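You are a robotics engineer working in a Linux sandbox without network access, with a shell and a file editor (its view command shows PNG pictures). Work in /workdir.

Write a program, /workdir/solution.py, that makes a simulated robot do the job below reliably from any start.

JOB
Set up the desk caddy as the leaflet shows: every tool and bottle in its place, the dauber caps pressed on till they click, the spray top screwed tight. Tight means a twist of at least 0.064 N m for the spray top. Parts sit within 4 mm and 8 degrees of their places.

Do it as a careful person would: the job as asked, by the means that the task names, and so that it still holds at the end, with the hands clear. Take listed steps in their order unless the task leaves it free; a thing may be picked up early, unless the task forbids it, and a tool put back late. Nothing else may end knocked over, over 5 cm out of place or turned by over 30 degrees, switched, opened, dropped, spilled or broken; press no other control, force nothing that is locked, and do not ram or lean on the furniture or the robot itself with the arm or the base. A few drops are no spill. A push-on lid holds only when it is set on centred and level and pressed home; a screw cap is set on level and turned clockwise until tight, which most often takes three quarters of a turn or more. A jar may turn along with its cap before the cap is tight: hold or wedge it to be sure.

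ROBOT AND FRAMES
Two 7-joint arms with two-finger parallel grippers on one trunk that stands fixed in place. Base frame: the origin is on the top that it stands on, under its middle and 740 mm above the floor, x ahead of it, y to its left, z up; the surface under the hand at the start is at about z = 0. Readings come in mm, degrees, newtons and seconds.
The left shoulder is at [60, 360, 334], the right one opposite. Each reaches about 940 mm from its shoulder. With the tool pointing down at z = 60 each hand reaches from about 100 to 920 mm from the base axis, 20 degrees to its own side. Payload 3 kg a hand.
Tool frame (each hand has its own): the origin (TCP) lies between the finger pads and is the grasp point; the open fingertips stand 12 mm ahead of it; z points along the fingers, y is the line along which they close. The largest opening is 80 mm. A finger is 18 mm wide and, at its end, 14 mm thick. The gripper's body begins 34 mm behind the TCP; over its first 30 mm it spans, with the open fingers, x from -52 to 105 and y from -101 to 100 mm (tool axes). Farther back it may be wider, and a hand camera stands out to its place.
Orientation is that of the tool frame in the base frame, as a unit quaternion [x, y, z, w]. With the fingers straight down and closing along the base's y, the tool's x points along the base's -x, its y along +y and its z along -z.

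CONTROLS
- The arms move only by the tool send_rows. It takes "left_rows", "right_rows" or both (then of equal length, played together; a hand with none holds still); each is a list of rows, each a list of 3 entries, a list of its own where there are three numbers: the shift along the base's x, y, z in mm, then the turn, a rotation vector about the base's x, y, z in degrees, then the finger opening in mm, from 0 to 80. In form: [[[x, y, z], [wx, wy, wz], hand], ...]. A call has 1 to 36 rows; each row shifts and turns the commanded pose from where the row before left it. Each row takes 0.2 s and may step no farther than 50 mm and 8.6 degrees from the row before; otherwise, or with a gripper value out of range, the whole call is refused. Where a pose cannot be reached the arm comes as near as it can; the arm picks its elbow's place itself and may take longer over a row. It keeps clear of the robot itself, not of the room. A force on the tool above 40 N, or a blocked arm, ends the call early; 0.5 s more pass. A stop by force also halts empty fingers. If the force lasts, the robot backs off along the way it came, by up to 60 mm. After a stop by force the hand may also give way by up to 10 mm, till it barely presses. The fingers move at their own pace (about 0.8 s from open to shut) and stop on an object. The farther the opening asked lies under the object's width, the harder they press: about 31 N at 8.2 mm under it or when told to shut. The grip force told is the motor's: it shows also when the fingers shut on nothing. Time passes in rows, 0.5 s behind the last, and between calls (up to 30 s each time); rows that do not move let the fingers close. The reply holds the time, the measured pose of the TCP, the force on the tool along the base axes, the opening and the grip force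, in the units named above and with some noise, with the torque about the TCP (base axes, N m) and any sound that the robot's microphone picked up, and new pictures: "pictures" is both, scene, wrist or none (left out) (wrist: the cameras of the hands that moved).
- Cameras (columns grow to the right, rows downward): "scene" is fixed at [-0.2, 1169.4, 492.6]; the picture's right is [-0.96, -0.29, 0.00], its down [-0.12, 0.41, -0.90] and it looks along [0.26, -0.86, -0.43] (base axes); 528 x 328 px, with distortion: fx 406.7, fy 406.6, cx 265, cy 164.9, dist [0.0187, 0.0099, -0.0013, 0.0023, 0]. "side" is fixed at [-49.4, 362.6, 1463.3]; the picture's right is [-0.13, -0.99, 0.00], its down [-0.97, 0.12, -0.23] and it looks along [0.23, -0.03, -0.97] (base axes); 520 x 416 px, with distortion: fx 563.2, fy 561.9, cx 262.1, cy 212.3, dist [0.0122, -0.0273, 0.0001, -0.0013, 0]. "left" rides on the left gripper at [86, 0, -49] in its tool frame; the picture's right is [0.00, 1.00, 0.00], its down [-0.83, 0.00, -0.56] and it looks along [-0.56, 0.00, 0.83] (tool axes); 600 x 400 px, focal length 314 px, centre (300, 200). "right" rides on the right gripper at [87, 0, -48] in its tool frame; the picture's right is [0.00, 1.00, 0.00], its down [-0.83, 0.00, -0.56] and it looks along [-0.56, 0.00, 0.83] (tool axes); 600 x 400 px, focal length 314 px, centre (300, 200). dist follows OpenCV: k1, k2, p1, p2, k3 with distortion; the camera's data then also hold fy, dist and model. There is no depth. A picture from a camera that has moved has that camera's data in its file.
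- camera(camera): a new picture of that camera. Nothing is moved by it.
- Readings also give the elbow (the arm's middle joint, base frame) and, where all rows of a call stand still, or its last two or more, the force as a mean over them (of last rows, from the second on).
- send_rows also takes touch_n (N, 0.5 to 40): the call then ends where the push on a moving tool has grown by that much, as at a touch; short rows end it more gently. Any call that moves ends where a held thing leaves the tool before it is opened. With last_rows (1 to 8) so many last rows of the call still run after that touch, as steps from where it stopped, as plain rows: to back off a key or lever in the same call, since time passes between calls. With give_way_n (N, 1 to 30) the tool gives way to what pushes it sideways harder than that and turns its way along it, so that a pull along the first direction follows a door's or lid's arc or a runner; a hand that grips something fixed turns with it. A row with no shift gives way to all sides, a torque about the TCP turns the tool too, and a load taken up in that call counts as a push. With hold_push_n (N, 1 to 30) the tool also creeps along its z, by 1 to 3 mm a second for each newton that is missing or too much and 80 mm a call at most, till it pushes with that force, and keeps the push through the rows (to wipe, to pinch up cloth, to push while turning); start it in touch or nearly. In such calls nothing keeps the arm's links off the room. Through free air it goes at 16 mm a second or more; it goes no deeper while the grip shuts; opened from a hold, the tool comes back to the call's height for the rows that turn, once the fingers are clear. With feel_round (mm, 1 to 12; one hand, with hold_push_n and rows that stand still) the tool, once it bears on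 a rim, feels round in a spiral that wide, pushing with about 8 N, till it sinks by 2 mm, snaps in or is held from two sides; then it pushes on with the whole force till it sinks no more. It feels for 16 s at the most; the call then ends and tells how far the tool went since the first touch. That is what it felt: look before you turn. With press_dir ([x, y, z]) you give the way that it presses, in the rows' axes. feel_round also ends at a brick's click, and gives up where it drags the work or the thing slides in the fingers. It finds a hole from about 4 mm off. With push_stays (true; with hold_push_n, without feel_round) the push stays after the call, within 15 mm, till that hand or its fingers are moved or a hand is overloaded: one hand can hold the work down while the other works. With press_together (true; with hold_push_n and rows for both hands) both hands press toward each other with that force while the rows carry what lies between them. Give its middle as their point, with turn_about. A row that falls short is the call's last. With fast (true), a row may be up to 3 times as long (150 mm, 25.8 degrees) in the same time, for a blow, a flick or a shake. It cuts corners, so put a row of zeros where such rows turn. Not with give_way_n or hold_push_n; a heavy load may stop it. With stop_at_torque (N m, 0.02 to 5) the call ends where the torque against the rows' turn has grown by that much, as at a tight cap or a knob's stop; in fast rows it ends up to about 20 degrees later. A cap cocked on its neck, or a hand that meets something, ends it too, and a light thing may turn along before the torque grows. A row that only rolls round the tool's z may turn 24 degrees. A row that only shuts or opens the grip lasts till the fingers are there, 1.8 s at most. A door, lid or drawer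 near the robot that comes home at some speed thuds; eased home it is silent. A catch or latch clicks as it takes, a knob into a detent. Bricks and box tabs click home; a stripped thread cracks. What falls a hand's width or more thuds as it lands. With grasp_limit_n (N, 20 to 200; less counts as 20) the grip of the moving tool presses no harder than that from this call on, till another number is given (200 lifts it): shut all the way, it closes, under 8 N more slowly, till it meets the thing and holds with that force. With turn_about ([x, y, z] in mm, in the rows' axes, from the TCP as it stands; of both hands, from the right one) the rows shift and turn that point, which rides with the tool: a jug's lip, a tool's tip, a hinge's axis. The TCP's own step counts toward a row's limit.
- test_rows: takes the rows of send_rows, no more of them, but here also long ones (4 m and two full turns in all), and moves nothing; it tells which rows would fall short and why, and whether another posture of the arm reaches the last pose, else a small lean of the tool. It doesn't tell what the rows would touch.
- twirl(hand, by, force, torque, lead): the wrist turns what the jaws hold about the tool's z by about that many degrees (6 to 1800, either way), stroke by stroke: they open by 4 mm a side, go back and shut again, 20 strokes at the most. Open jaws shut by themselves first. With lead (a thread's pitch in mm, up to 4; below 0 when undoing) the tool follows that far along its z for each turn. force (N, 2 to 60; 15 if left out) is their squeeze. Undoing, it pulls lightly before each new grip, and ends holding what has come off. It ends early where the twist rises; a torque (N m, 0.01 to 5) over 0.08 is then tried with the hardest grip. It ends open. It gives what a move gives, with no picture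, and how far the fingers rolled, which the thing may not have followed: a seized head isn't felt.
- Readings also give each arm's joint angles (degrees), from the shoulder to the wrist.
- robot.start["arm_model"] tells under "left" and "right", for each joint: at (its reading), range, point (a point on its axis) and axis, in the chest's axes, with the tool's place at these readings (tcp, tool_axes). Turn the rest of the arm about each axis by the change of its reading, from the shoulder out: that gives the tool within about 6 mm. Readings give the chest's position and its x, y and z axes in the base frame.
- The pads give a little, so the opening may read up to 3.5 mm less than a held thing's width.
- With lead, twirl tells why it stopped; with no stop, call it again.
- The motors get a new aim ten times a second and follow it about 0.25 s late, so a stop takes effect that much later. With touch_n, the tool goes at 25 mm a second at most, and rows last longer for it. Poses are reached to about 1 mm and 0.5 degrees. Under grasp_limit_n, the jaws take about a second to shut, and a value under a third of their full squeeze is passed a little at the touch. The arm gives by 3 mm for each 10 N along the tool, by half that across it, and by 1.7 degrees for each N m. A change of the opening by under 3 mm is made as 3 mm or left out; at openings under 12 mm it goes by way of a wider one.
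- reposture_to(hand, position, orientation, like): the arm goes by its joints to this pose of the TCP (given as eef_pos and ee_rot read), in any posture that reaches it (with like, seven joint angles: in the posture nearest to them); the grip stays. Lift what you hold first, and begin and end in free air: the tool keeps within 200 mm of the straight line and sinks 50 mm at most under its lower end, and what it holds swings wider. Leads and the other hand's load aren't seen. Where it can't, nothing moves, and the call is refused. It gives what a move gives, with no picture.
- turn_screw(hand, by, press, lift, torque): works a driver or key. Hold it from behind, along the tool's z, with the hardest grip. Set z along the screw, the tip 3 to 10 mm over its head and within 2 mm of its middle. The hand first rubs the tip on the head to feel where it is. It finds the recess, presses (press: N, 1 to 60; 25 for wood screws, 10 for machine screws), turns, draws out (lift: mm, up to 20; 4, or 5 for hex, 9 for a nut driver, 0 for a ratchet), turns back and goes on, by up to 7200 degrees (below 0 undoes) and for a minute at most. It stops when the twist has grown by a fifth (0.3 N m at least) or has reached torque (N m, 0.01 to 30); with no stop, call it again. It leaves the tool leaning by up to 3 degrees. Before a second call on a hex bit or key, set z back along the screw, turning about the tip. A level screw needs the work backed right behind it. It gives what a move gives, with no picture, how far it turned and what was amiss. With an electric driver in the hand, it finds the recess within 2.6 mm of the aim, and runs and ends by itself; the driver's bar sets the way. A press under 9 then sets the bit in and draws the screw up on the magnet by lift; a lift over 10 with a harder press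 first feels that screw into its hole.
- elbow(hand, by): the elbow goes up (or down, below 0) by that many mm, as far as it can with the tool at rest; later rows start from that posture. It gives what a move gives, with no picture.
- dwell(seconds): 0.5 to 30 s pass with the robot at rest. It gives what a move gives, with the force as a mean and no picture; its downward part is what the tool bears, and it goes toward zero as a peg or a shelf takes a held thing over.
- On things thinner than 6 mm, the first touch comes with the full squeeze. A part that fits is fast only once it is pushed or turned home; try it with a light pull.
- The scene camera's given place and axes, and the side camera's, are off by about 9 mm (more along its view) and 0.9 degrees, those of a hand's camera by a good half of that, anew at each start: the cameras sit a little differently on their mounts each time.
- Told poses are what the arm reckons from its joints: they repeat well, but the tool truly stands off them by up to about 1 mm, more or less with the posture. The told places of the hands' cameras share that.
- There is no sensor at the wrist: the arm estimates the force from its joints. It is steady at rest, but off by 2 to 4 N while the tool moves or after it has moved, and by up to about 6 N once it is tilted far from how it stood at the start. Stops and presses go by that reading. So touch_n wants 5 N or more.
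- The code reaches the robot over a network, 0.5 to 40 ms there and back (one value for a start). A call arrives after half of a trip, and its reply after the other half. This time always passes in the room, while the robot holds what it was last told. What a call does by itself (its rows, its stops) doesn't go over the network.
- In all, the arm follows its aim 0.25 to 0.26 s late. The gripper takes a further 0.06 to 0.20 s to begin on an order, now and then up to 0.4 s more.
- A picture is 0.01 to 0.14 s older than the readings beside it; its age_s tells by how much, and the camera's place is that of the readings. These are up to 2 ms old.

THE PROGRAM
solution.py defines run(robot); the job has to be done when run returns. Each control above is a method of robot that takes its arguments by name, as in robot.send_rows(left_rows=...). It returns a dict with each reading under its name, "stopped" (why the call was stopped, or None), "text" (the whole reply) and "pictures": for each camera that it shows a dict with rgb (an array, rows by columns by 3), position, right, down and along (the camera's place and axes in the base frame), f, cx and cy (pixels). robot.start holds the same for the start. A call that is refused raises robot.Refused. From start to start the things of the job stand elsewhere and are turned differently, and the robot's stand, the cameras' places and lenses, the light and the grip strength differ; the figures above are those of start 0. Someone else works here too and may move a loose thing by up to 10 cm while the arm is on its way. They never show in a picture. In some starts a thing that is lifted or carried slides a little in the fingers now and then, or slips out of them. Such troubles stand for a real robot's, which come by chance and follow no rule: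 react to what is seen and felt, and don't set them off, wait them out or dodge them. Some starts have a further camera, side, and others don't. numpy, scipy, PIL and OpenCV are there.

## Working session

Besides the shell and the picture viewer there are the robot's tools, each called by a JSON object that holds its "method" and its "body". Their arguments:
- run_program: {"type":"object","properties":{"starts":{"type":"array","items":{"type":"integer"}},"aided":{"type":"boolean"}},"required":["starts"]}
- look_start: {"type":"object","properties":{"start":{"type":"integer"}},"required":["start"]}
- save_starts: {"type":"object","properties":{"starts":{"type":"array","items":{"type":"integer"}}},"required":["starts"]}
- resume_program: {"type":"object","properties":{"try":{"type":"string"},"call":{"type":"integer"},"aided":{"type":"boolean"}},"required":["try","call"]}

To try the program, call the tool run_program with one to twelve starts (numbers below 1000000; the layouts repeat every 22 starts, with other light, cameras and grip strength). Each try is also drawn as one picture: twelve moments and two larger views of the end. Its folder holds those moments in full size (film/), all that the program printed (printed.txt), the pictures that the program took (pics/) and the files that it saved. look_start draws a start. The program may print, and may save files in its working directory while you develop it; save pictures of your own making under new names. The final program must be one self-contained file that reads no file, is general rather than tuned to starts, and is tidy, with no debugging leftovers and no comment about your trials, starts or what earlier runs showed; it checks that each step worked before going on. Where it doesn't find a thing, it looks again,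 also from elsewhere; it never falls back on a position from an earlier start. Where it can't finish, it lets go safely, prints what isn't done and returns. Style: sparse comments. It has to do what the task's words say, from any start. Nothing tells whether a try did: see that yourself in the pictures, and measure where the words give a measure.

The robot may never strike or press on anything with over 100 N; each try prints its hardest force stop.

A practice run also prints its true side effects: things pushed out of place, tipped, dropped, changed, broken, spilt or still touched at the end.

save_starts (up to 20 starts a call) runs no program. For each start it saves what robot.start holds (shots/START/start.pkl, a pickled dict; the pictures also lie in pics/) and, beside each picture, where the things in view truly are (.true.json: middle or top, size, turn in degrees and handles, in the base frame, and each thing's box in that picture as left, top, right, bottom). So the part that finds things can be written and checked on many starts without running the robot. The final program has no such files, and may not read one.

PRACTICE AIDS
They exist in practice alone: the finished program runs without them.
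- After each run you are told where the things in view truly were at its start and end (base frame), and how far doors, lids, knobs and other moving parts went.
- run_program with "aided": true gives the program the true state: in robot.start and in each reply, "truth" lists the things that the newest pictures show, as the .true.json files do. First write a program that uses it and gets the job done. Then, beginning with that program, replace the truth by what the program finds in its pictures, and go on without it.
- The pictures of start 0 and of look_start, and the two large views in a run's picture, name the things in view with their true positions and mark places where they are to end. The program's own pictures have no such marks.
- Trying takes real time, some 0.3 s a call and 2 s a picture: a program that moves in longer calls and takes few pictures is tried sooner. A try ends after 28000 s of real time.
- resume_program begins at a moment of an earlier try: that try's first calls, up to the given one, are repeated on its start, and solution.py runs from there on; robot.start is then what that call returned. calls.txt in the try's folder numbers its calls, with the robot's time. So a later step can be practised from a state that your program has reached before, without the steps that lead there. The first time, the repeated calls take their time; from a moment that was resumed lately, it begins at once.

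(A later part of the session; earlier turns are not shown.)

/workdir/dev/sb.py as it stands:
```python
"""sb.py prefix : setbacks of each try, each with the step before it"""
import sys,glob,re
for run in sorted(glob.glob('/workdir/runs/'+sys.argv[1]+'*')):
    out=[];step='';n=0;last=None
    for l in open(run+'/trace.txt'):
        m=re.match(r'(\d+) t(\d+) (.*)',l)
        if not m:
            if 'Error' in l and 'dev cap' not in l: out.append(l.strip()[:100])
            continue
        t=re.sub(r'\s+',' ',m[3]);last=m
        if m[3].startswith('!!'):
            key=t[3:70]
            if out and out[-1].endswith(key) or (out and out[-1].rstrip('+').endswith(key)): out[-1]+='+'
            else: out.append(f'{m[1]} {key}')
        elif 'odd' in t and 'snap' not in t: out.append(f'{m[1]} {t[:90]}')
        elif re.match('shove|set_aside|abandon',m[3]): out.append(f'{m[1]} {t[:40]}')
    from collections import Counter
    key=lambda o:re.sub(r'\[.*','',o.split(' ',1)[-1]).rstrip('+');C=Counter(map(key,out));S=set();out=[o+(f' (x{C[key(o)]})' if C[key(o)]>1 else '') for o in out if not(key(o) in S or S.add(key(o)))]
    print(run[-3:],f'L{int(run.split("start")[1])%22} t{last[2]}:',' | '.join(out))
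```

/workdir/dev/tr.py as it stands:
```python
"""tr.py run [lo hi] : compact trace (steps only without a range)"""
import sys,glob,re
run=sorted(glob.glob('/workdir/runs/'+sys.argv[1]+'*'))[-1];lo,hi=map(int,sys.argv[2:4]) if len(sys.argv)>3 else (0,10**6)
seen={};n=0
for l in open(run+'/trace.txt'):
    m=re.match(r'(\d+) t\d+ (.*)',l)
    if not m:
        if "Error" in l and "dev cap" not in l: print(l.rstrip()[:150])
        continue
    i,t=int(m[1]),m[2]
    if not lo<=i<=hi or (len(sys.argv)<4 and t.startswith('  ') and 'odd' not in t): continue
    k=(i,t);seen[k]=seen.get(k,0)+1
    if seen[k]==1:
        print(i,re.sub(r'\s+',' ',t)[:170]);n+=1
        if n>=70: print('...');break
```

{"method": "run_program", "body": {"starts": [332,333,335,336,337,340,344,324,350,351,352,353], "aided": true}}

```text
start 332: the program ran to its end; ended at 1562 s after 839 calls; force stops 0; side effects: none; picture: runs/038_start332/film.png
truly, at the start (base frame, mm): desk caddy middle [308.0, 130.0, 15.0], turned -90.0 degrees; spotted cup middle [477.0, 229.0, 39.0], turned -61.0 degrees; dome brush middle [98.0, -17.0, 28.0], turned -123.0 degrees; caddy divider middle [458.0, 20.0, 44.0], turned -82.0 degrees; pocket ruler middle [293.0, 466.0, 16.0], turned 155.0 degrees; paper creaser middle [376.0, 438.0, 17.0], turned 155.0 degrees; black dauber middle [217.0, -103.0, 39.0], turned -46.0 degrees; teal dauber middle [452.0, -178.0, 39.0], turned -15.0 degrees; pink dauber middle [158.0, -239.0, 39.0], turned 130.0 degrees; spritz bottle middle [52.0, -155.0, 40.0], turned 114.0 degrees; mini mister middle [449.0, -84.0, 41.0], turned 50.0 degrees; stamp scrubber middle [595.0, -186.0, 31.0], turned 40.0 degrees; mop brush middle [249.0, 479.0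, 20.0], turned 155.0 degrees; glue pen middle [339.0, 460.0, 20.0], turned 155.0 degrees; detail brush middle [414.0, 412.0, 19.0], turned 155.0 degrees; dauber cap middle [393.0, -126.0, 10.0], turned -35.0 degrees
truly, at the end (base frame, mm): desk caddy middle [308.0, 131.0, 15.0], turned -90.0 degrees; spotted cup middle [344.0, 234.0, 45.0], turned -90.0 degrees; dome brush middle [264.0, 239.0, 34.0], turned 177.0 degrees; caddy divider middle [458.0, 20.0, 44.0], turned -82.0 degrees; pocket ruler middle [248.0, 182.0, 81.0], turned -90.0 degrees; paper creaser middle [284.0, 183.0, 71.0], turned -91.0 degrees; black dauber middle [349.0, 114.0, 45.0], turned -40.0 degrees; teal dauber middle [351.0, 65.0, 45.0], turned -13.0 degrees; pink dauber middle [351.0, 15.0, 45.0], turned -18.0 degrees; spritz bottle middle [268.0, 114.0, 46.0], turned 7.0 degrees; mini mister middle [268.0, 64.0, 47.0], turned -11.0 degrees; stamp scrubber middle [268.0, 14.0, 37.0], turned 114.0 degrees; mop brush middle [356.0, 213.0, 94.0], turned 22.0 degrees; glue pen middle [330.0, 213.0, 73.0], turned 122.0 degrees; detail brush middle [343.0, 235.0, 85.0], turned 127.0 degrees; dauber cap middle [351.0, 15.0, 80.0], turned -81.0 degrees
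839 Not done: divider

start 333: the program ran to its end; ended at 1362 s after 740 calls; force stops 3, the hardest at 50 N; side effects: none; picture: runs/038_start333/film.png
truly, at the start (base frame, mm): desk caddy middle [323.0, 143.0, 15.0], turned -95.0 degrees; spotted cup middle [598.0, 391.0, 39.0], turned 138.0 degrees; dome brush middle [304.0, -95.0, 28.0], turned 55.0 degrees; caddy divider middle [470.0, 20.0, 44.0], turned -97.0 degrees; pocket ruler middle [366.0, 443.0, 16.0], turned 165.0 degrees; paper creaser middle [454.0, 430.0, 17.0], turned 165.0 degrees; black dauber middle [487.0, -236.0, 39.0], turned 23.0 degrees; teal dauber middle [184.0, -18.0, 39.0], turned 93.0 degrees; pink dauber middle [448.0, -145.0, 39.0], turned 163.0 degrees; spritz bottle middle [68.0, -160.0, 40.0], turned 94.0 degrees; mini mister middle [215.0, -125.0, 41.0], turned 42.0 degrees; stamp scrubber middle [253.0, -212.0, 31.0], turned 161.0 degrees; mop brush middle [321.0, 447.0, 20.0], turned 165.0 degrees; glue pen middle [413.0, 445.0, 20.0], turned 165.0 degrees; detail brush middle [496.0, 411.0, 19.0], turned 165.0 degrees; dauber cap middle [157.0, 168.0, 10.0], turned 170.0 degrees
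truly, at the end (base frame, mm): desk caddy middle [322.0, 143.0, 15.0], turned -95.0 degrees; spotted cup middle [598.0, 391.0, 39.0], turned 138.0 degrees; dome brush middle [287.0, 254.0, 34.0], turned 22.0 degrees; caddy divider middle [470.0, 20.0, 44.0], turned -97.0 degrees; pocket ruler middle [267.0, 200.0, 81.0], turned -95.0 degrees; paper creaser middle [303.0, 197.0, 71.0], turned -95.0 degrees; black dauber middle [362.0, 123.0, 45.0], turned 21.0 degrees; teal dauber middle [359.0, 74.0, 45.0], turned 32.0 degrees; pink dauber middle [355.0, 24.0, 45.0], turned 84.0 degrees; spritz bottle middle [281.0, 131.0, 46.0], turned -101.0 degrees; mini mister middle [277.0, 80.0, 47.0], turned 22.0 degrees; stamp scrubber middle [273.0, 31.0, 37.0], turned -124.0 degrees; mop brush middle [321.0, 447.0, 20.0], turned 165.0 degrees; glue pen middle [413.0, 445.0, 20.0], turned 165.0 degrees; detail brush middle [496.0, 411.0, 19.0], turned 165.0 degrees; dauber cap middle [362.0, 123.0, 80.0], turned 163.0 degrees
740 Not done: divider, cup, glue pen, detail brush, mop brush

start 335: the program ran to its end; ended at 1499 s after 797 calls; force stops 0; side effects: none; picture: runs/038_start335/film.png
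truly, at the start (base frame, mm): desk caddy middle [318.0, 140.0, 15.0], turned -92.0 degrees; spotted cup middle [116.0, 183.0, 39.0], turned -44.0 degrees; dome brush middle [330.0, -67.0, 28.0], turned -20.0 degrees; caddy divider middle [443.0, 90.0, 44.0], turned -92.0 degrees; pocket ruler middle [304.0, 433.0, 16.0], turned 177.0 degrees; paper creaser middle [393.0, 439.0, 17.0], turned 177.0 degrees; black dauber middle [328.0, -181.0, 39.0], turned 1.0 degrees; teal dauber middle [424.0, -80.0, 39.0], turned -75.0 degrees; pink dauber middle [614.0, -107.0, 39.0], turned 57.0 degrees; spritz bottle middle [195.0, 30.0, 40.0], turned 127.0 degrees; mini mister middle [497.0, -154.0, 41.0], turned -14.0 degrees; stamp scrubber middle [164.0, -221.0, 31.0], turned -81.0 degrees; mop brush middle [259.0, 428.0, 20.0], turned 177.0 degrees; glue pen middle [350.0, 445.0, 20.0], turned 177.0 degrees; detail brush middle [437.0, 429.0, 19.0], turned 177.0 degrees; dauber cap middle [363.0, -238.0, 10.0], turned -39.0 degrees
truly, at the end (base frame, mm): desk caddy middle [319.0, 139.0, 15.0], turned -93.0 degrees; spotted cup middle [361.0, 240.0, 45.0], turned -94.0 degrees; dome brush middle [283.0, 250.0, 34.0], turned 52.0 degrees; caddy divider middle [443.0, 90.0, 44.0], turned -92.0 degrees; pocket ruler middle [259.0, 193.0, 81.0], turned -93.0 degrees; paper creaser middle [298.0, 192.0, 71.0], turned -93.0 degrees; black dauber middle [360.0, 122.0, 45.0], turned -13.0 degrees; teal dauber middle [358.0, 70.0, 45.0], turned -77.0 degrees; pink dauber middle [614.0, -107.0, 39.0], turned 57.0 degrees; spritz bottle middle [279.0, 125.0, 46.0], turned -114.0 degrees; mini mister middle [276.0, 76.0, 47.0], turned -31.0 degrees; stamp scrubber middle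 [275.0, 25.0, 37.0], turned 157.0 degrees; mop brush middle [371.0, 218.0, 94.0], turned -89.0 degrees; glue pen middle [347.0, 221.0, 73.0], turned 128.0 degrees; detail brush middle [361.0, 242.0, 85.0], turned 124.0 degrees; dauber cap middle [363.0, -238.0, 10.0], turned -39.0 degrees
797 Not done: divider, pink dauber, third cap

start 336: the program ran to its end; ended at 1532 s after 867 calls; force stops 0; side effects: none; picture: runs/038_start336/film.png
truly, at the start (base frame, mm): desk caddy middle [308.0, 228.0, 15.0], turned -104.0 degrees; spotted cup middle [482.0, 303.0, 39.0], turned -110.0 degrees; dome brush middle [237.0, -10.0, 28.0], turned -140.0 degrees; caddy divider middle [458.0, 160.0, 44.0], turned -90.0 degrees; pocket ruler middle [378.0, 537.0, 16.0], turned 172.0 degrees; paper creaser middle [467.0, 534.0, 17.0], turned 172.0 degrees; black dauber middle [510.0, 171.0, 39.0], turned 178.0 degrees; teal dauber middle [250.0, -108.0, 39.0], turned 5.0 degrees; pink dauber middle [397.0, -86.0, 39.0], turned 16.0 degrees; spritz bottle middle [554.0, -20.0, 40.0], turned -118.0 degrees; mini mister middle [331.0, -21.0, 41.0], turned -166.0 degrees; stamp scrubber middle [633.0, -75.0, 31.0], turned -97.0 degrees; mop brush middle [333.0, 537.0, 20.0], turned 172.0 degrees; glue pen middle [425.0, 544.0, 20.0], turned 172.0 degrees; detail brush middle [511.0, 520.0, 19.0], turned 172.0 degrees; dauber cap middle [31.0, 133.0, 10.0], turned -87.0 degrees
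truly, at the end (base frame, mm): desk caddy middle [309.0, 229.0, 15.0], turned -105.0 degrees; spotted cup middle [370.0, 320.0, 45.0], turned -104.0 degrees; dome brush middle [296.0, 343.0, 34.0], turned -139.0 degrees; caddy divider middle [458.0, 160.0, 44.0], turned -90.0 degrees; pocket ruler middle [264.0, 295.0, 81.0], turned -105.0 degrees; paper creaser middle [299.0, 285.0, 71.0], turned -105.0 degrees; black dauber middle [510.0, 171.0, 39.0], turned 178.0 degrees; teal dauber middle [333.0, 155.0, 45.0], turned 6.0 degrees; pink dauber middle [321.0, 107.0, 45.0], turned 3.0 degrees; spritz bottle middle [266.0, 224.0, 46.0], turned 50.0 degrees; mini mister middle [254.0, 176.0, 47.0], turned -165.0 degrees; stamp scrubber middle [633.0, -75.0, 31.0], turned -97.0 degrees; mop brush middle [378.0, 297.0, 94.0], turned 24.0 degrees; glue pen middle [352.0, 304.0, 73.0], turned 151.0 degrees; detail brush middle [370.0, 323.0, 85.0], turned 131.0 degrees; dauber cap middle [333.0, 155.0, 80.0], turned -98.0 degrees
CRASH RuntimeError('dev cap')

start 337: the program ran to its end; ended at 2114 s after 868 calls; force stops 1, the hardest at 54 N; side effects: caddy mop is still touched; picture: runs/038_start337/film.png
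truly, at the start (base frame, mm): desk caddy middle [329.0, 39.0, 15.0], turned -95.0 degrees; spotted cup middle [485.0, 165.0, 39.0], turned -105.0 degrees; dome brush middle [146.0, -172.0, 28.0], turned 178.0 degrees; caddy divider middle [467.0, 21.0, 44.0], turned -87.0 degrees; pocket ruler middle [305.0, 352.0, 16.0], turned 169.0 degrees; paper creaser middle [393.0, 345.0, 17.0], turned 169.0 degrees; black dauber middle [478.0, -377.0, 39.0], turned -170.0 degrees; teal dauber middle [377.0, -177.0, 39.0], turned 176.0 degrees; pink dauber middle [422.0, -333.0, 39.0], turned -7.0 degrees; spritz bottle middle [149.0, -1.0, 40.0], turned 169.0 degrees; mini mister middle [393.0, -267.0, 41.0], turned 113.0 degrees; stamp scrubber middle [439.0, -211.0, 31.0], turned -48.0 degrees; mop brush middle [259.0, 353.0, 20.0], turned 169.0 degrees; glue pen middle [352.0, 357.0, 20.0], turned 169.0 degrees; detail brush middle [436.0, 329.0, 19.0], turned 169.0 degrees; dauber cap middle [153.0, 90.0, 10.0], turned 124.0 degrees
truly, at the end (base frame, mm): desk caddy middle [329.0, 38.0, 15.0], turned -95.0 degrees; spotted cup middle [373.0, 137.0, 45.0], turned -94.0 degrees; dome brush middle [296.0, 149.0, 34.0], turned 173.0 degrees; caddy divider middle [467.0, 21.0, 44.0], turned -87.0 degrees; pocket ruler middle [307.0, 351.0, 16.0], turned 169.0 degrees; paper creaser middle [396.0, 345.0, 17.0], turned 169.0 degrees; black dauber middle [369.0, 17.0, 45.0], turned -174.0 degrees; teal dauber middle [365.0, -32.0, 45.0], turned -94.0 degrees; pink dauber middle [361.0, -82.0, 45.0], turned -15.0 degrees; spritz bottle middle [288.0, 26.0, 46.0], turned -138.0 degrees; mini mister middle [284.0, -25.0, 47.0], turned 108.0 degrees; stamp scrubber middle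 [279.0, -75.0, 37.0], turned -39.0 degrees; mop brush middle [281.0, -261.0, 48.0], turned -134.0 degrees; glue pen middle [359.0, 117.0, 73.0], turned 112.0 degrees; detail brush middle [373.0, 139.0, 85.0], turned 123.0 degrees; dauber cap middle [369.0, 17.0, 80.0], turned 165.0 degrees
CRASH RuntimeError('dev cap')

start 340: the program ran to its end; ended at 1972 s after 945 calls; force stops 0; side effects: none; picture: runs/038_start340/film.png
truly, at the start (base frame, mm): desk caddy middle [253.0, 280.0, 15.0], turned -90.0 degrees; spotted cup middle [395.0, 358.0, 39.0], turned -67.0 degrees; dome brush middle [21.0, 97.0, 28.0], turned -47.0 degrees; caddy divider middle [371.0, 220.0, 44.0], turned -88.0 degrees; pocket ruler middle [214.0, 558.0, 16.0], turned -154.0 degrees; paper creaser middle [289.0, 606.0, 17.0], turned -154.0 degrees; black dauber middle [234.0, -87.0, 39.0], turned 2.0 degrees; teal dauber middle [375.0, -45.0, 39.0], turned 100.0 degrees; pink dauber middle [122.0, 228.0, 39.0], turned -27.0 degrees; spritz bottle middle [195.0, -23.0, 40.0], turned -86.0 degrees; mini mister middle [376.0, 10.0, 41.0], turned -153.0 degrees; stamp scrubber middle [134.0, 152.0, 31.0], turned -41.0 degrees; mop brush middle [177.0, 532.0, 20.0], turned -154.0 degrees; glue pen middle [249.0, 591.0, 20.0], turned -154.0 degrees; detail brush middle [333.0, 619.0, 19.0], turned -154.0 degrees; dauber cap middle [278.0, 94.0, 10.0], turned -6.0 degrees
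truly, at the end (base frame, mm): desk caddy middle [255.0, 282.0, 15.0], turned -90.0 degrees; spotted cup middle [293.0, 385.0, 45.0], turned -90.0 degrees; dome brush middle [214.0, 391.0, 34.0], turned -18.0 degrees; caddy divider middle [255.0, 302.0, 46.0], turned 0.0 degrees; pocket ruler middle [136.0, 310.0, 2.0], turned -13.0 degrees; paper creaser middle [232.0, 335.0, 71.0], turned -91.0 degrees; black dauber middle [297.0, 265.0, 45.0], turned -171.0 degrees; teal dauber middle [296.0, 215.0, 45.0], turned 105.0 degrees; pink dauber middle [297.0, 166.0, 45.0], turned -55.0 degrees; spritz bottle middle [216.0, 266.0, 46.0], turned -108.0 degrees; mini mister middle [215.0, 217.0, 47.0], turned -169.0 degrees; stamp scrubber middle [214.0, 166.0, 37.0], turned -72.0 degrees; mop brush middle [306.0, 365.0, 94.0], turned -57.0 degrees; glue pen middle [280.0, 365.0, 73.0], turned 92.0 degrees; detail brush middle [293.0, 389.0, 85.0], turned 127.0 degrees; dauber cap middle [296.0, 215.0, 80.0], turned -8.0 degrees
945 Not done: ruler

start 344: the program ran to its end; ended at 1358 s after 647 calls; force stops 0; side effects: none; picture: runs/038_start344/film.png
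truly, at the start (base frame, mm): desk caddy middle [313.0, 327.0, 15.0], turned -89.0 degrees; spotted cup middle [520.0, 654.0, 39.0], turned -123.0 degrees; dome brush middle [424.0, 39.0, 28.0], turned -85.0 degrees; caddy divider middle [441.0, 180.0, 44.0], turned -99.0 degrees; pocket ruler middle [254.0, 640.0, 16.0], turned 171.0 degrees; paper creaser middle [343.0, 635.0, 17.0], turned 171.0 degrees; black dauber middle [506.0, -19.0, 39.0], turned 178.0 degrees; teal dauber middle [454.0, 388.0, 39.0], turned 74.0 degrees; pink dauber middle [224.0, 23.0, 39.0], turned 102.0 degrees; spritz bottle middle [86.0, 136.0, 40.0], turned -17.0 degrees; mini mister middle [269.0, -43.0, 41.0], turned 163.0 degrees; stamp scrubber middle [180.0, 208.0, 31.0], turned 60.0 degrees; mop brush middle [209.0, 640.0, 20.0], turned 170.0 degrees; glue pen middle [301.0, 646.0, 20.0], turned 171.0 degrees; detail brush middle [386.0, 620.0, 19.0], turned 171.0 degrees; dauber cap middle [214.0, 130.0, 10.0], turned 2.0 degrees
truly, at the end (base frame, mm): desk caddy middle [313.0, 328.0, 15.0], turned -89.0 degrees; spotted cup middle [348.0, 432.0, 45.0], turned -89.0 degrees; dome brush middle [268.0, 434.0, 34.0], turned 5.0 degrees; caddy divider middle [313.0, 347.0, 46.0], turned -179.0 degrees; pocket ruler middle [252.0, 378.0, 81.0], turned -89.0 degrees; paper creaser middle [288.0, 380.0, 71.0], turned -90.0 degrees; black dauber middle [356.0, 313.0, 45.0], turned -105.0 degrees; teal dauber middle [356.0, 262.0, 45.0], turned 94.0 degrees; pink dauber middle [358.0, 213.0, 45.0], turned 104.0 degrees; spritz bottle middle [274.0, 312.0, 46.0], turned -16.0 degrees; mini mister middle [275.0, 261.0, 47.0], turned 13.0 degrees; stamp scrubber middle [275.0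, 212.0, 37.0], turned 31.0 degrees; mop brush middle [362.0, 411.0, 94.0], turned 79.0 degrees; glue pen middle [336.0, 411.0, 73.0], turned 152.0 degrees; detail brush middle [348.0, 434.0, 85.0], turned 143.0 degrees; dauber cap middle [356.0, 313.0, 80.0], turned -25.0 degrees
647 Not done: spray top

start 324: the program ran to its end; ended at 1682 s after 941 calls; force stops 0; side effects: none; picture: runs/038_start324/film.png
truly, at the start (base frame, mm): desk caddy middle [209.0, 118.0, 15.0], turned -173.0 degrees; spotted cup middle [439.0, 200.0, 39.0], turned -57.0 degrees; dome brush middle [453.0, -67.0, 28.0], turned 112.0 degrees; caddy divider middle [440.0, 56.0, 44.0], turned -78.0 degrees; pocket ruler middle [327.0, 431.0, 16.0], turned 166.0 degrees; paper creaser middle [415.0, 419.0, 17.0], turned 166.0 degrees; black dauber middle [549.0, -231.0, 39.0], turned -169.0 degrees; teal dauber middle [164.0, -62.0, 39.0], turned 118.0 degrees; pink dauber middle [180.0, -232.0, 39.0], turned 155.0 degrees; spritz bottle middle [492.0, -157.0, 40.0], turned -2.0 degrees; mini mister middle [326.0, -20.0, 41.0], turned 111.0 degrees; stamp scrubber middle [305.0, -119.0, 31.0], turned 42.0 degrees; mop brush middle [282.0, 435.0, 20.0], turned 166.0 degrees; glue pen middle [374.0, 433.0, 20.0], turned 166.0 degrees; detail brush middle [457.0, 401.0, 19.0], turned 166.0 degrees; dauber cap middle [243.0, -138.0, 10.0], turned -54.0 degrees
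truly, at the end (base frame, mm): desk caddy middle [210.0, 119.0, 15.0], turned -173.0 degrees; spotted cup middle [439.0, 200.0, 39.0], turned -57.0 degrees; dome brush middle [312.0, 175.0, 34.0], turned 179.0 degrees; caddy divider middle [440.0, 56.0, 44.0], turned -78.0 degrees; pocket ruler middle [254.0, 185.0, 81.0], turned -173.0 degrees; paper creaser middle [259.0, 149.0, 71.0], turned -173.0 degrees; black dauber middle [200.0, 75.0, 45.0], turned -53.0 degrees; teal dauber middle [150.0, 69.0, 45.0], turned -101.0 degrees; pink dauber middle [100.0, 62.0, 45.0], turned 73.0 degrees; spritz bottle middle [189.0, 155.0, 46.0], turned -135.0 degrees; mini mister middle [139.0, 151.0, 47.0], turned 132.0 degrees; stamp scrubber middle [90.0, 144.0, 37.0], turned 142.0 degrees; mop brush middle [282.0, 435.0, 20.0], turned 166.0 degrees; glue pen middle [374.0, 433.0, 20.0], turned 166.0 degrees; detail brush middle [457.0, 401.0, 19.0], turned 166.0 degrees; dauber cap middle [150.0, 69.0, 80.0], turned -73.0 degrees
941 Not done: divider, cup, glue pen, detail brush, mop brush

start 350: the program ran to its end; ended at 1477 s after 862 calls; force stops 0; side effects: none; picture: runs/038_start350/film.png
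truly, at the start (base frame, mm): desk caddy middle [333.0, 130.0, 15.0], turned -90.0 degrees; spotted cup middle [558.0, 447.0, 39.0], turned -126.0 degrees; dome brush middle [90.0, -57.0, 28.0], turned 116.0 degrees; caddy divider middle [471.0, 131.0, 44.0], turned -72.0 degrees; pocket ruler middle [314.0, 453.0, 16.0], turned 164.0 degrees; paper creaser middle [402.0, 439.0, 17.0], turned 164.0 degrees; black dauber middle [125.0, -169.0, 39.0], turned 176.0 degrees; teal dauber middle [285.0, -60.0, 39.0], turned 106.0 degrees; pink dauber middle [464.0, -54.0, 39.0], turned 89.0 degrees; spritz bottle middle [399.0, -94.0, 40.0], turned -94.0 degrees; mini mister middle [374.0, -180.0, 41.0], turned 27.0 degrees; stamp scrubber middle [277.0, -229.0, 31.0], turned -88.0 degrees; mop brush middle [269.0, 458.0, 20.0], turned 164.0 degrees; glue pen middle [362.0, 454.0, 20.0], turned 164.0 degrees; detail brush middle [443.0, 419.0, 19.0], turned 164.0 degrees; dauber cap middle [181.0, 50.0, 10.0], turned -161.0 degrees
truly, at the end (base frame, mm): desk caddy middle [337.0, 130.0, 15.0], turned -91.0 degrees; spotted cup middle [375.0, 233.0, 45.0], turned -91.0 degrees; dome brush middle [296.0, 239.0, 34.0], turned -140.0 degrees; caddy divider middle [471.0, 131.0, 44.0], turned -72.0 degrees; pocket ruler middle [278.0, 183.0, 81.0], turned -91.0 degrees; paper creaser middle [314.0, 183.0, 71.0], turned -91.0 degrees; black dauber middle [380.0, 113.0, 45.0], turned 148.0 degrees; teal dauber middle [379.0, 64.0, 45.0], turned 105.0 degrees; pink dauber middle [378.0, 14.0, 45.0], turned 28.0 degrees; spritz bottle middle [297.0, 115.0, 46.0], turned 48.0 degrees; mini mister middle [296.0, 65.0, 47.0], turned 12.0 degrees; stamp scrubber middle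 [295.0, 14.0, 37.0], turned -133.0 degrees; mop brush middle [387.0, 212.0, 94.0], turned -61.0 degrees; glue pen middle [362.0, 213.0, 73.0], turned 150.0 degrees; detail brush middle [376.0, 236.0, 85.0], turned 141.0 degrees; dauber cap middle [380.0, 113.0, 80.0], turned -164.0 degrees
862 Not done: divider

start 351: the program ran to its end; ended at 1921 s after 1068 calls; force stops 0; side effects: none; picture: runs/038_start351/film.png
truly, at the start (base frame, mm): desk caddy middle [301.0, -159.0, 15.0], turned -93.0 degrees; spotted cup middle [454.0, -59.0, 39.0], turned 143.0 degrees; dome brush middle [481.0, -479.0, 28.0], turned 3.0 degrees; caddy divider middle [467.0, -242.0, 44.0], turned -62.0 degrees; pocket ruler middle [194.0, 114.0, 16.0], turned 164.0 degrees; paper creaser middle [281.0, 98.0, 17.0], turned 164.0 degrees; black dauber middle [615.0, -433.0, 39.0], turned 141.0 degrees; teal dauber middle [503.0, -378.0, 39.0], turned -120.0 degrees; pink dauber middle [334.0, -379.0, 39.0], turned -7.0 degrees; spritz bottle middle [398.0, -354.0, 40.0], turned 29.0 degrees; mini mister middle [263.0, -347.0, 41.0], turned 148.0 degrees; stamp scrubber middle [101.0, -490.0, 31.0], turned 75.0 degrees; mop brush middle [149.0, 120.0, 20.0], turned 163.0 degrees; glue pen middle [241.0, 114.0, 20.0], turned 164.0 degrees; detail brush middle [323.0, 78.0, 19.0], turned 164.0 degrees; dauber cap middle [85.0, -223.0, 10.0], turned -76.0 degrees
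truly, at the end (base frame, mm): desk caddy middle [302.0, -163.0, 15.0], turned -93.0 degrees; spotted cup middle [343.0, -61.0, 45.0], turned -92.0 degrees; dome brush middle [264.0, -53.0, 34.0], turned 30.0 degrees; caddy divider middle [467.0, -242.0, 44.0], turned -62.0 degrees; pocket ruler middle [244.0, -107.0, 81.0], turned -93.0 degrees; paper creaser middle [280.0, -110.0, 71.0], turned -93.0 degrees; black dauber middle [615.0, -433.0, 39.0], turned 141.0 degrees; teal dauber middle [340.0, -232.0, 45.0], turned -17.0 degrees; pink dauber middle [337.0, -281.0, 45.0], turned -87.0 degrees; spritz bottle middle [260.0, -177.0, 46.0], turned 100.0 degrees; mini mister middle [258.0, -227.0, 47.0], turned -125.0 degrees; stamp scrubber middle [256.0, -277.0, 37.0], turned -123.0 degrees; mop brush middle [354.0, -82.0, 94.0], turned -117.0 degrees; glue pen middle [330.0, -81.0, 73.0], turned 152.0 degrees; detail brush middle [343.0, -58.0, 85.0], turned 126.0 degrees; dauber cap middle [85.0, -223.0, 10.0], turned -76.0 degrees
1068 Not done: divider, black dauber, first cap

start 352: the program ran to its end; ended at 1561 s after 823 calls; force stops 0; side effects: none; picture: runs/038_start352/film.png
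truly, at the start (base frame, mm): desk caddy middle [320.0, 344.0, 15.0], turned -91.0 degrees; spotted cup middle [456.0, 462.0, 39.0], turned -85.0 degrees; dome brush middle [184.0, 210.0, 28.0], turned -17.0 degrees; caddy divider middle [444.0, 296.0, 44.0], turned -86.0 degrees; pocket ruler middle [256.0, 636.0, 16.0], turned 176.0 degrees; paper creaser middle [345.0, 639.0, 17.0], turned 176.0 degrees; black dauber middle [443.0, -27.0, 39.0], turned 28.0 degrees; teal dauber middle [500.0, 126.0, 39.0], turned -143.0 degrees; pink dauber middle [519.0, 32.0, 39.0], turned -134.0 degrees; spritz bottle middle [530.0, -115.0, 40.0], turned -2.0 degrees; mini mister middle [437.0, 168.0, 41.0], turned -65.0 degrees; stamp scrubber middle [340.0, 137.0, 31.0], turned 5.0 degrees; mop brush middle [211.0, 632.0, 20.0], turned 176.0 degrees; glue pen middle [302.0, 646.0, 20.0], turned 176.0 degrees; detail brush middle [389.0, 629.0, 19.0], turned 176.0 degrees; dauber cap middle [159.0, 444.0, 10.0], turned 11.0 degrees
truly, at the end (base frame, mm): desk caddy middle [321.0, 345.0, 15.0], turned -91.0 degrees; spotted cup middle [360.0, 448.0, 45.0], turned -90.0 degrees; dome brush middle [280.0, 452.0, 34.0], turned 146.0 degrees; caddy divider middle [444.0, 296.0, 44.0], turned -86.0 degrees; pocket ruler middle [263.0, 397.0, 81.0], turned -91.0 degrees; paper creaser middle [299.0, 397.0, 71.0], turned -91.0 degrees; black dauber middle [362.0, 328.0, 45.0], turned 172.0 degrees; teal dauber middle [362.0, 277.0, 45.0], turned -77.0 degrees; pink dauber middle [361.0, 228.0, 45.0], turned -46.0 degrees; spritz bottle middle [282.0, 329.0, 46.0], turned -4.0 degrees; mini mister middle [281.0, 280.0, 47.0], turned 8.0 degrees; stamp scrubber middle [278.0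, 230.0, 37.0], turned 21.0 degrees; mop brush middle [373.0, 428.0, 94.0], turned -72.0 degrees; glue pen middle [347.0, 428.0, 73.0], turned 166.0 degrees; detail brush middle [360.0, 451.0, 85.0], turned 142.0 degrees; dauber cap middle [362.0, 328.0, 80.0], turned 13.0 degrees
823 Not done: divider

start 353: the program ran to its end; ended at 1610 s after 862 calls; force stops 0; side effects: none; picture: runs/038_start353/film.png
truly, at the start (base frame, mm): desk caddy middle [305.0, 309.0, 15.0], turned -91.0 degrees; spotted cup middle [456.0, 420.0, 39.0], turned -149.0 degrees; dome brush middle [135.0, 230.0, 28.0], turned 2.0 degrees; caddy divider middle [489.0, 257.0, 44.0], turned -82.0 degrees; pocket ruler middle [227.0, 643.0, 16.0], turned 176.0 degrees; paper creaser middle [315.0, 647.0, 17.0], turned 176.0 degrees; black dauber middle [384.0, -54.0, 39.0], turned 49.0 degrees; teal dauber middle [491.0, 104.0, 39.0], turned 56.0 degrees; pink dauber middle [494.0, 45.0, 39.0], turned 171.0 degrees; spritz bottle middle [138.0, 70.0, 40.0], turned 7.0 degrees; mini mister middle [126.0, 131.0, 41.0], turned 119.0 degrees; stamp scrubber middle [530.0, -35.0, 31.0], turned -82.0 degrees; mop brush middle [182.0, 638.0, 20.0], turned 176.0 degrees; glue pen middle [273.0, 654.0, 20.0], turned 176.0 degrees; detail brush middle [360.0, 637.0, 19.0], turned 176.0 degrees; dauber cap middle [182.0, 311.0, 10.0], turned 16.0 degrees
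truly, at the end (base frame, mm): desk caddy middle [306.0, 310.0, 15.0], turned -91.0 degrees; spotted cup middle [345.0, 413.0, 45.0], turned -90.0 degrees; dome brush middle [264.0, 418.0, 34.0], turned -179.0 degrees; caddy divider middle [489.0, 257.0, 44.0], turned -82.0 degrees; pocket ruler middle [247.0, 363.0, 81.0], turned -91.0 degrees; paper creaser middle [283.0, 363.0, 71.0], turned -91.0 degrees; black dauber middle [348.0, 293.0, 45.0], turned -86.0 degrees; teal dauber middle [346.0, 243.0, 45.0], turned 53.0 degrees; pink dauber middle [346.0, 193.0, 45.0], turned -158.0 degrees; spritz bottle middle [266.0, 295.0, 46.0], turned -28.0 degrees; mini mister middle [264.0, 246.0, 47.0], turned 118.0 degrees; stamp scrubber middle [264.0, 196.0, 37.0], turned -8.0 degrees; mop brush middle [359.0, 393.0, 94.0], turned -74.0 degrees; glue pen middle [333.0, 392.0, 73.0], turned 149.0 degrees; detail brush middle [346.0, 415.0, 85.0], turned 143.0 degrees; dauber cap middle [346.0, 193.0, 80.0], turned 42.0 degrees
862 Not done: divider
```

```bash
cd /workdir; python dev/sb.py 038 | cut -c1-520; python dev/tr.py 038_start332 0 70 | cut -c1-150 | grep -E "find (leaf|hold|div|rack|cad)|calib|!!" | head; grep -h "find leaflet" runs/038_*/trace.txt | awk '{printf "%s | ", substr($0, index($0,"["))}'
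```

```text
324 L16 t1682: 105 divider: the holder is nowhere to be seen (x3) | 245 second cap: it slipped out of the right hand | 257 second cap: it isn't where it was | 264 set_aside scrubber | 626 cup: the cup is nowhere to be seen (x3) | 941 Not done: divider, cup, glue pen, detail brush, mop brush
332 L2 t1562: 59 divider: no hand gets at it (x2) | 495 glue pen: the left hand met something++ | 719 ruler: the left hand finds no way there | 719 ruler: there is nowhere to put it++++++ | 719 abandon ruler | 839 Not done: divider
333 L3 t1362: 98 divider: the holder is nowhere to be seen (x3) | 289 scrubber: it slipped out of the left hand | 506 cup: no hand gets at it (x3) | 740 Not done: divider, cup, glue pen, detail brush, mop brush
335 L5 t1499: 59 divider: no hand gets at it (x3) | 87 pink dauber: no hand gets at it (x3) | 103 first cap: it won't go in | 214 abandon spray top | 216  odd {'heard': 'thud'} | 410 cup: it slipped out of the right hand | 434 cup: it won't go in | 797 Not done: divider, pink dauber, third cap
336 L6 t1532: 63 divider: no hand gets at it (x2) | 72 black dauber: it isn't where it was+++++++ (x2) | 319 scrubber: the scrubber is nowhere to be seen
337 L7 t2114: 60 divider: no hand gets at it | 132 first cap: it isn't where it was | 326  odd {'left hand out of reach, approached as far as the arm can': 'row 2 (row 2: joint 7 a (x11) | 530  odd {'left hand out of reach, approached as far as the arm can': "row 1 (row 1: the arm w | 531 glue pen: the left hand met something
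340 L10 t1972: 192 second cap: it won't go in | 625 mop brush: the hands can't meet | 793 ruler: it won't go in+++ | 881 ruler: there is nowhere to put it+++ | 881 abandon ruler | 919 ruler: no hand gets at it+ | 945 Not done: ruler
344 L14 t1358: 57 set_aside spray top | 68 spray top: the left hand shut to 0 mm, not 25 | 75 spray top: it isn't where it was | 79 spray top: the left hand met something | 96 spray top: no hand gets at it+ (x2) | 494 creaser: the hands can't meet | 591  odd {'right hand out of reach, approached as far as the arm can': 'row 26 (row 26: the ar | 592  odd {'right hand out of reach, approached as far as the arm can': 'row 1 (row 1: the arm  | 592 ruler: the right hand met something | 647 Not done: spray top
350 L20 t1477: 99 divider: the holder is nowhere to be seen++ | 862 Not done: divider
351 L21 t1921: 61 divider: no hand gets at it (x3) | 101 black dauber: the black dauber is nowhere to be seen (x3) | 664 mop brush: the hands can't meet | 744 mop brush: it won't go in | 1068 Not done: divider, black dauber, first cap
352 L0 t1561: 61 set_aside first cap | 68 abandon first cap | 74 divider: no hand gets at it (x2) | 160 first cap: it won't go in | 823 Not done: divider
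353 L1 t1610: 62 set_aside third cap | 74 abandon third cap | 89 divider: no hand gets at it (x2) | 195 second cap: it won't go in | 227 third cap: it isn't where it was | 666 mop brush: the hands can't meet | 862 Not done: divider
38  find caddy [308.1 128.1 0. ] y-89.8 t0 0.55
38  calibrate [[-6.6, -1.8, 12.3, 0.0, 0.1, 0.6], [-1.2, -3.5, 0.2, -0.2, 0.3, 0.3]][307.6 129.6 -0. ] y-90.0 t0
38  calibrate [[-6.6, -1.8, 12.3, 0.0, 0.1, 0.6], [-1.3, -3.5, 0.2, -0.2, 0.3, 0.3]][307.6 129.8 -0. ] y-90.0 t0
38  find leaflet [423.2 132.6 0.5] y-82.5 t30 0.19
44  calibrate [[-6.8, -1.7, 12.3, 0.1, 0.3, 0.6], [-1.4, -3.3, 0.1, -0.1, 0.4, 0.4]][307. 130.8 -0. ] y-90.0 t0
59  calibrate [[-6.6, -2.0, 12.4, -0.1, 0.2, 0.6], [-1.4, -3.7, 0.3, -0.4, 0.4, 0.2]][308.2 130. -0. ] y-90.0 t0
59  find rack [339. 455.3 0. ] y154.5 t0 0.59
59  find holder [458.1 21.1 0. ] y-82.5 t0 0.63
59 !! divider: no hand gets at it
[424.1  60.7   0.5] y-86.9 t30 0.22 | [423.2 132.6   0.5] y-82.5 t30 0.19 | [467.9 157.4   0.5] y-97.5 t30 0.21 | [342.7 308.7   0.5] y-123.5 t30 0.18 | [437.8 125.5   0.5] y-90.0 t30 0.20 | [359.2  77.    0.5] y-129.0 t30 0.20 | [470.8 256.2   0.5] y-88.5 t30 0.75 | [512.6 472.3   0.5] y-82.4 t30 0.23 | [495.5  -8.    0.5] y-71.9 t30 0.28 | [ 491.6 -382.     0.5] y-69.7 t30 0.20 | [371.8 449.3   0.5] y-132.6 t30 0.19 | [477.  122.9   0.5] y-86.2 t30 0.20 | 
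```

```bash
cd /workdir && ls && wc -l src/*.py
```

```text
__pycache__
dev
pics
runs
shots
solution.py
src
start0
view
   212 src/10_kin.py
   268 src/20_shapes.py
   313 src/30_vision.py
   215 src/40_world.py
   266 src/50_arm.py
   418 src/60_plan.py
   197 src/70_pilot.py
   252 src/75_lookout.py
   405 src/80_job.py
  2546 total
```

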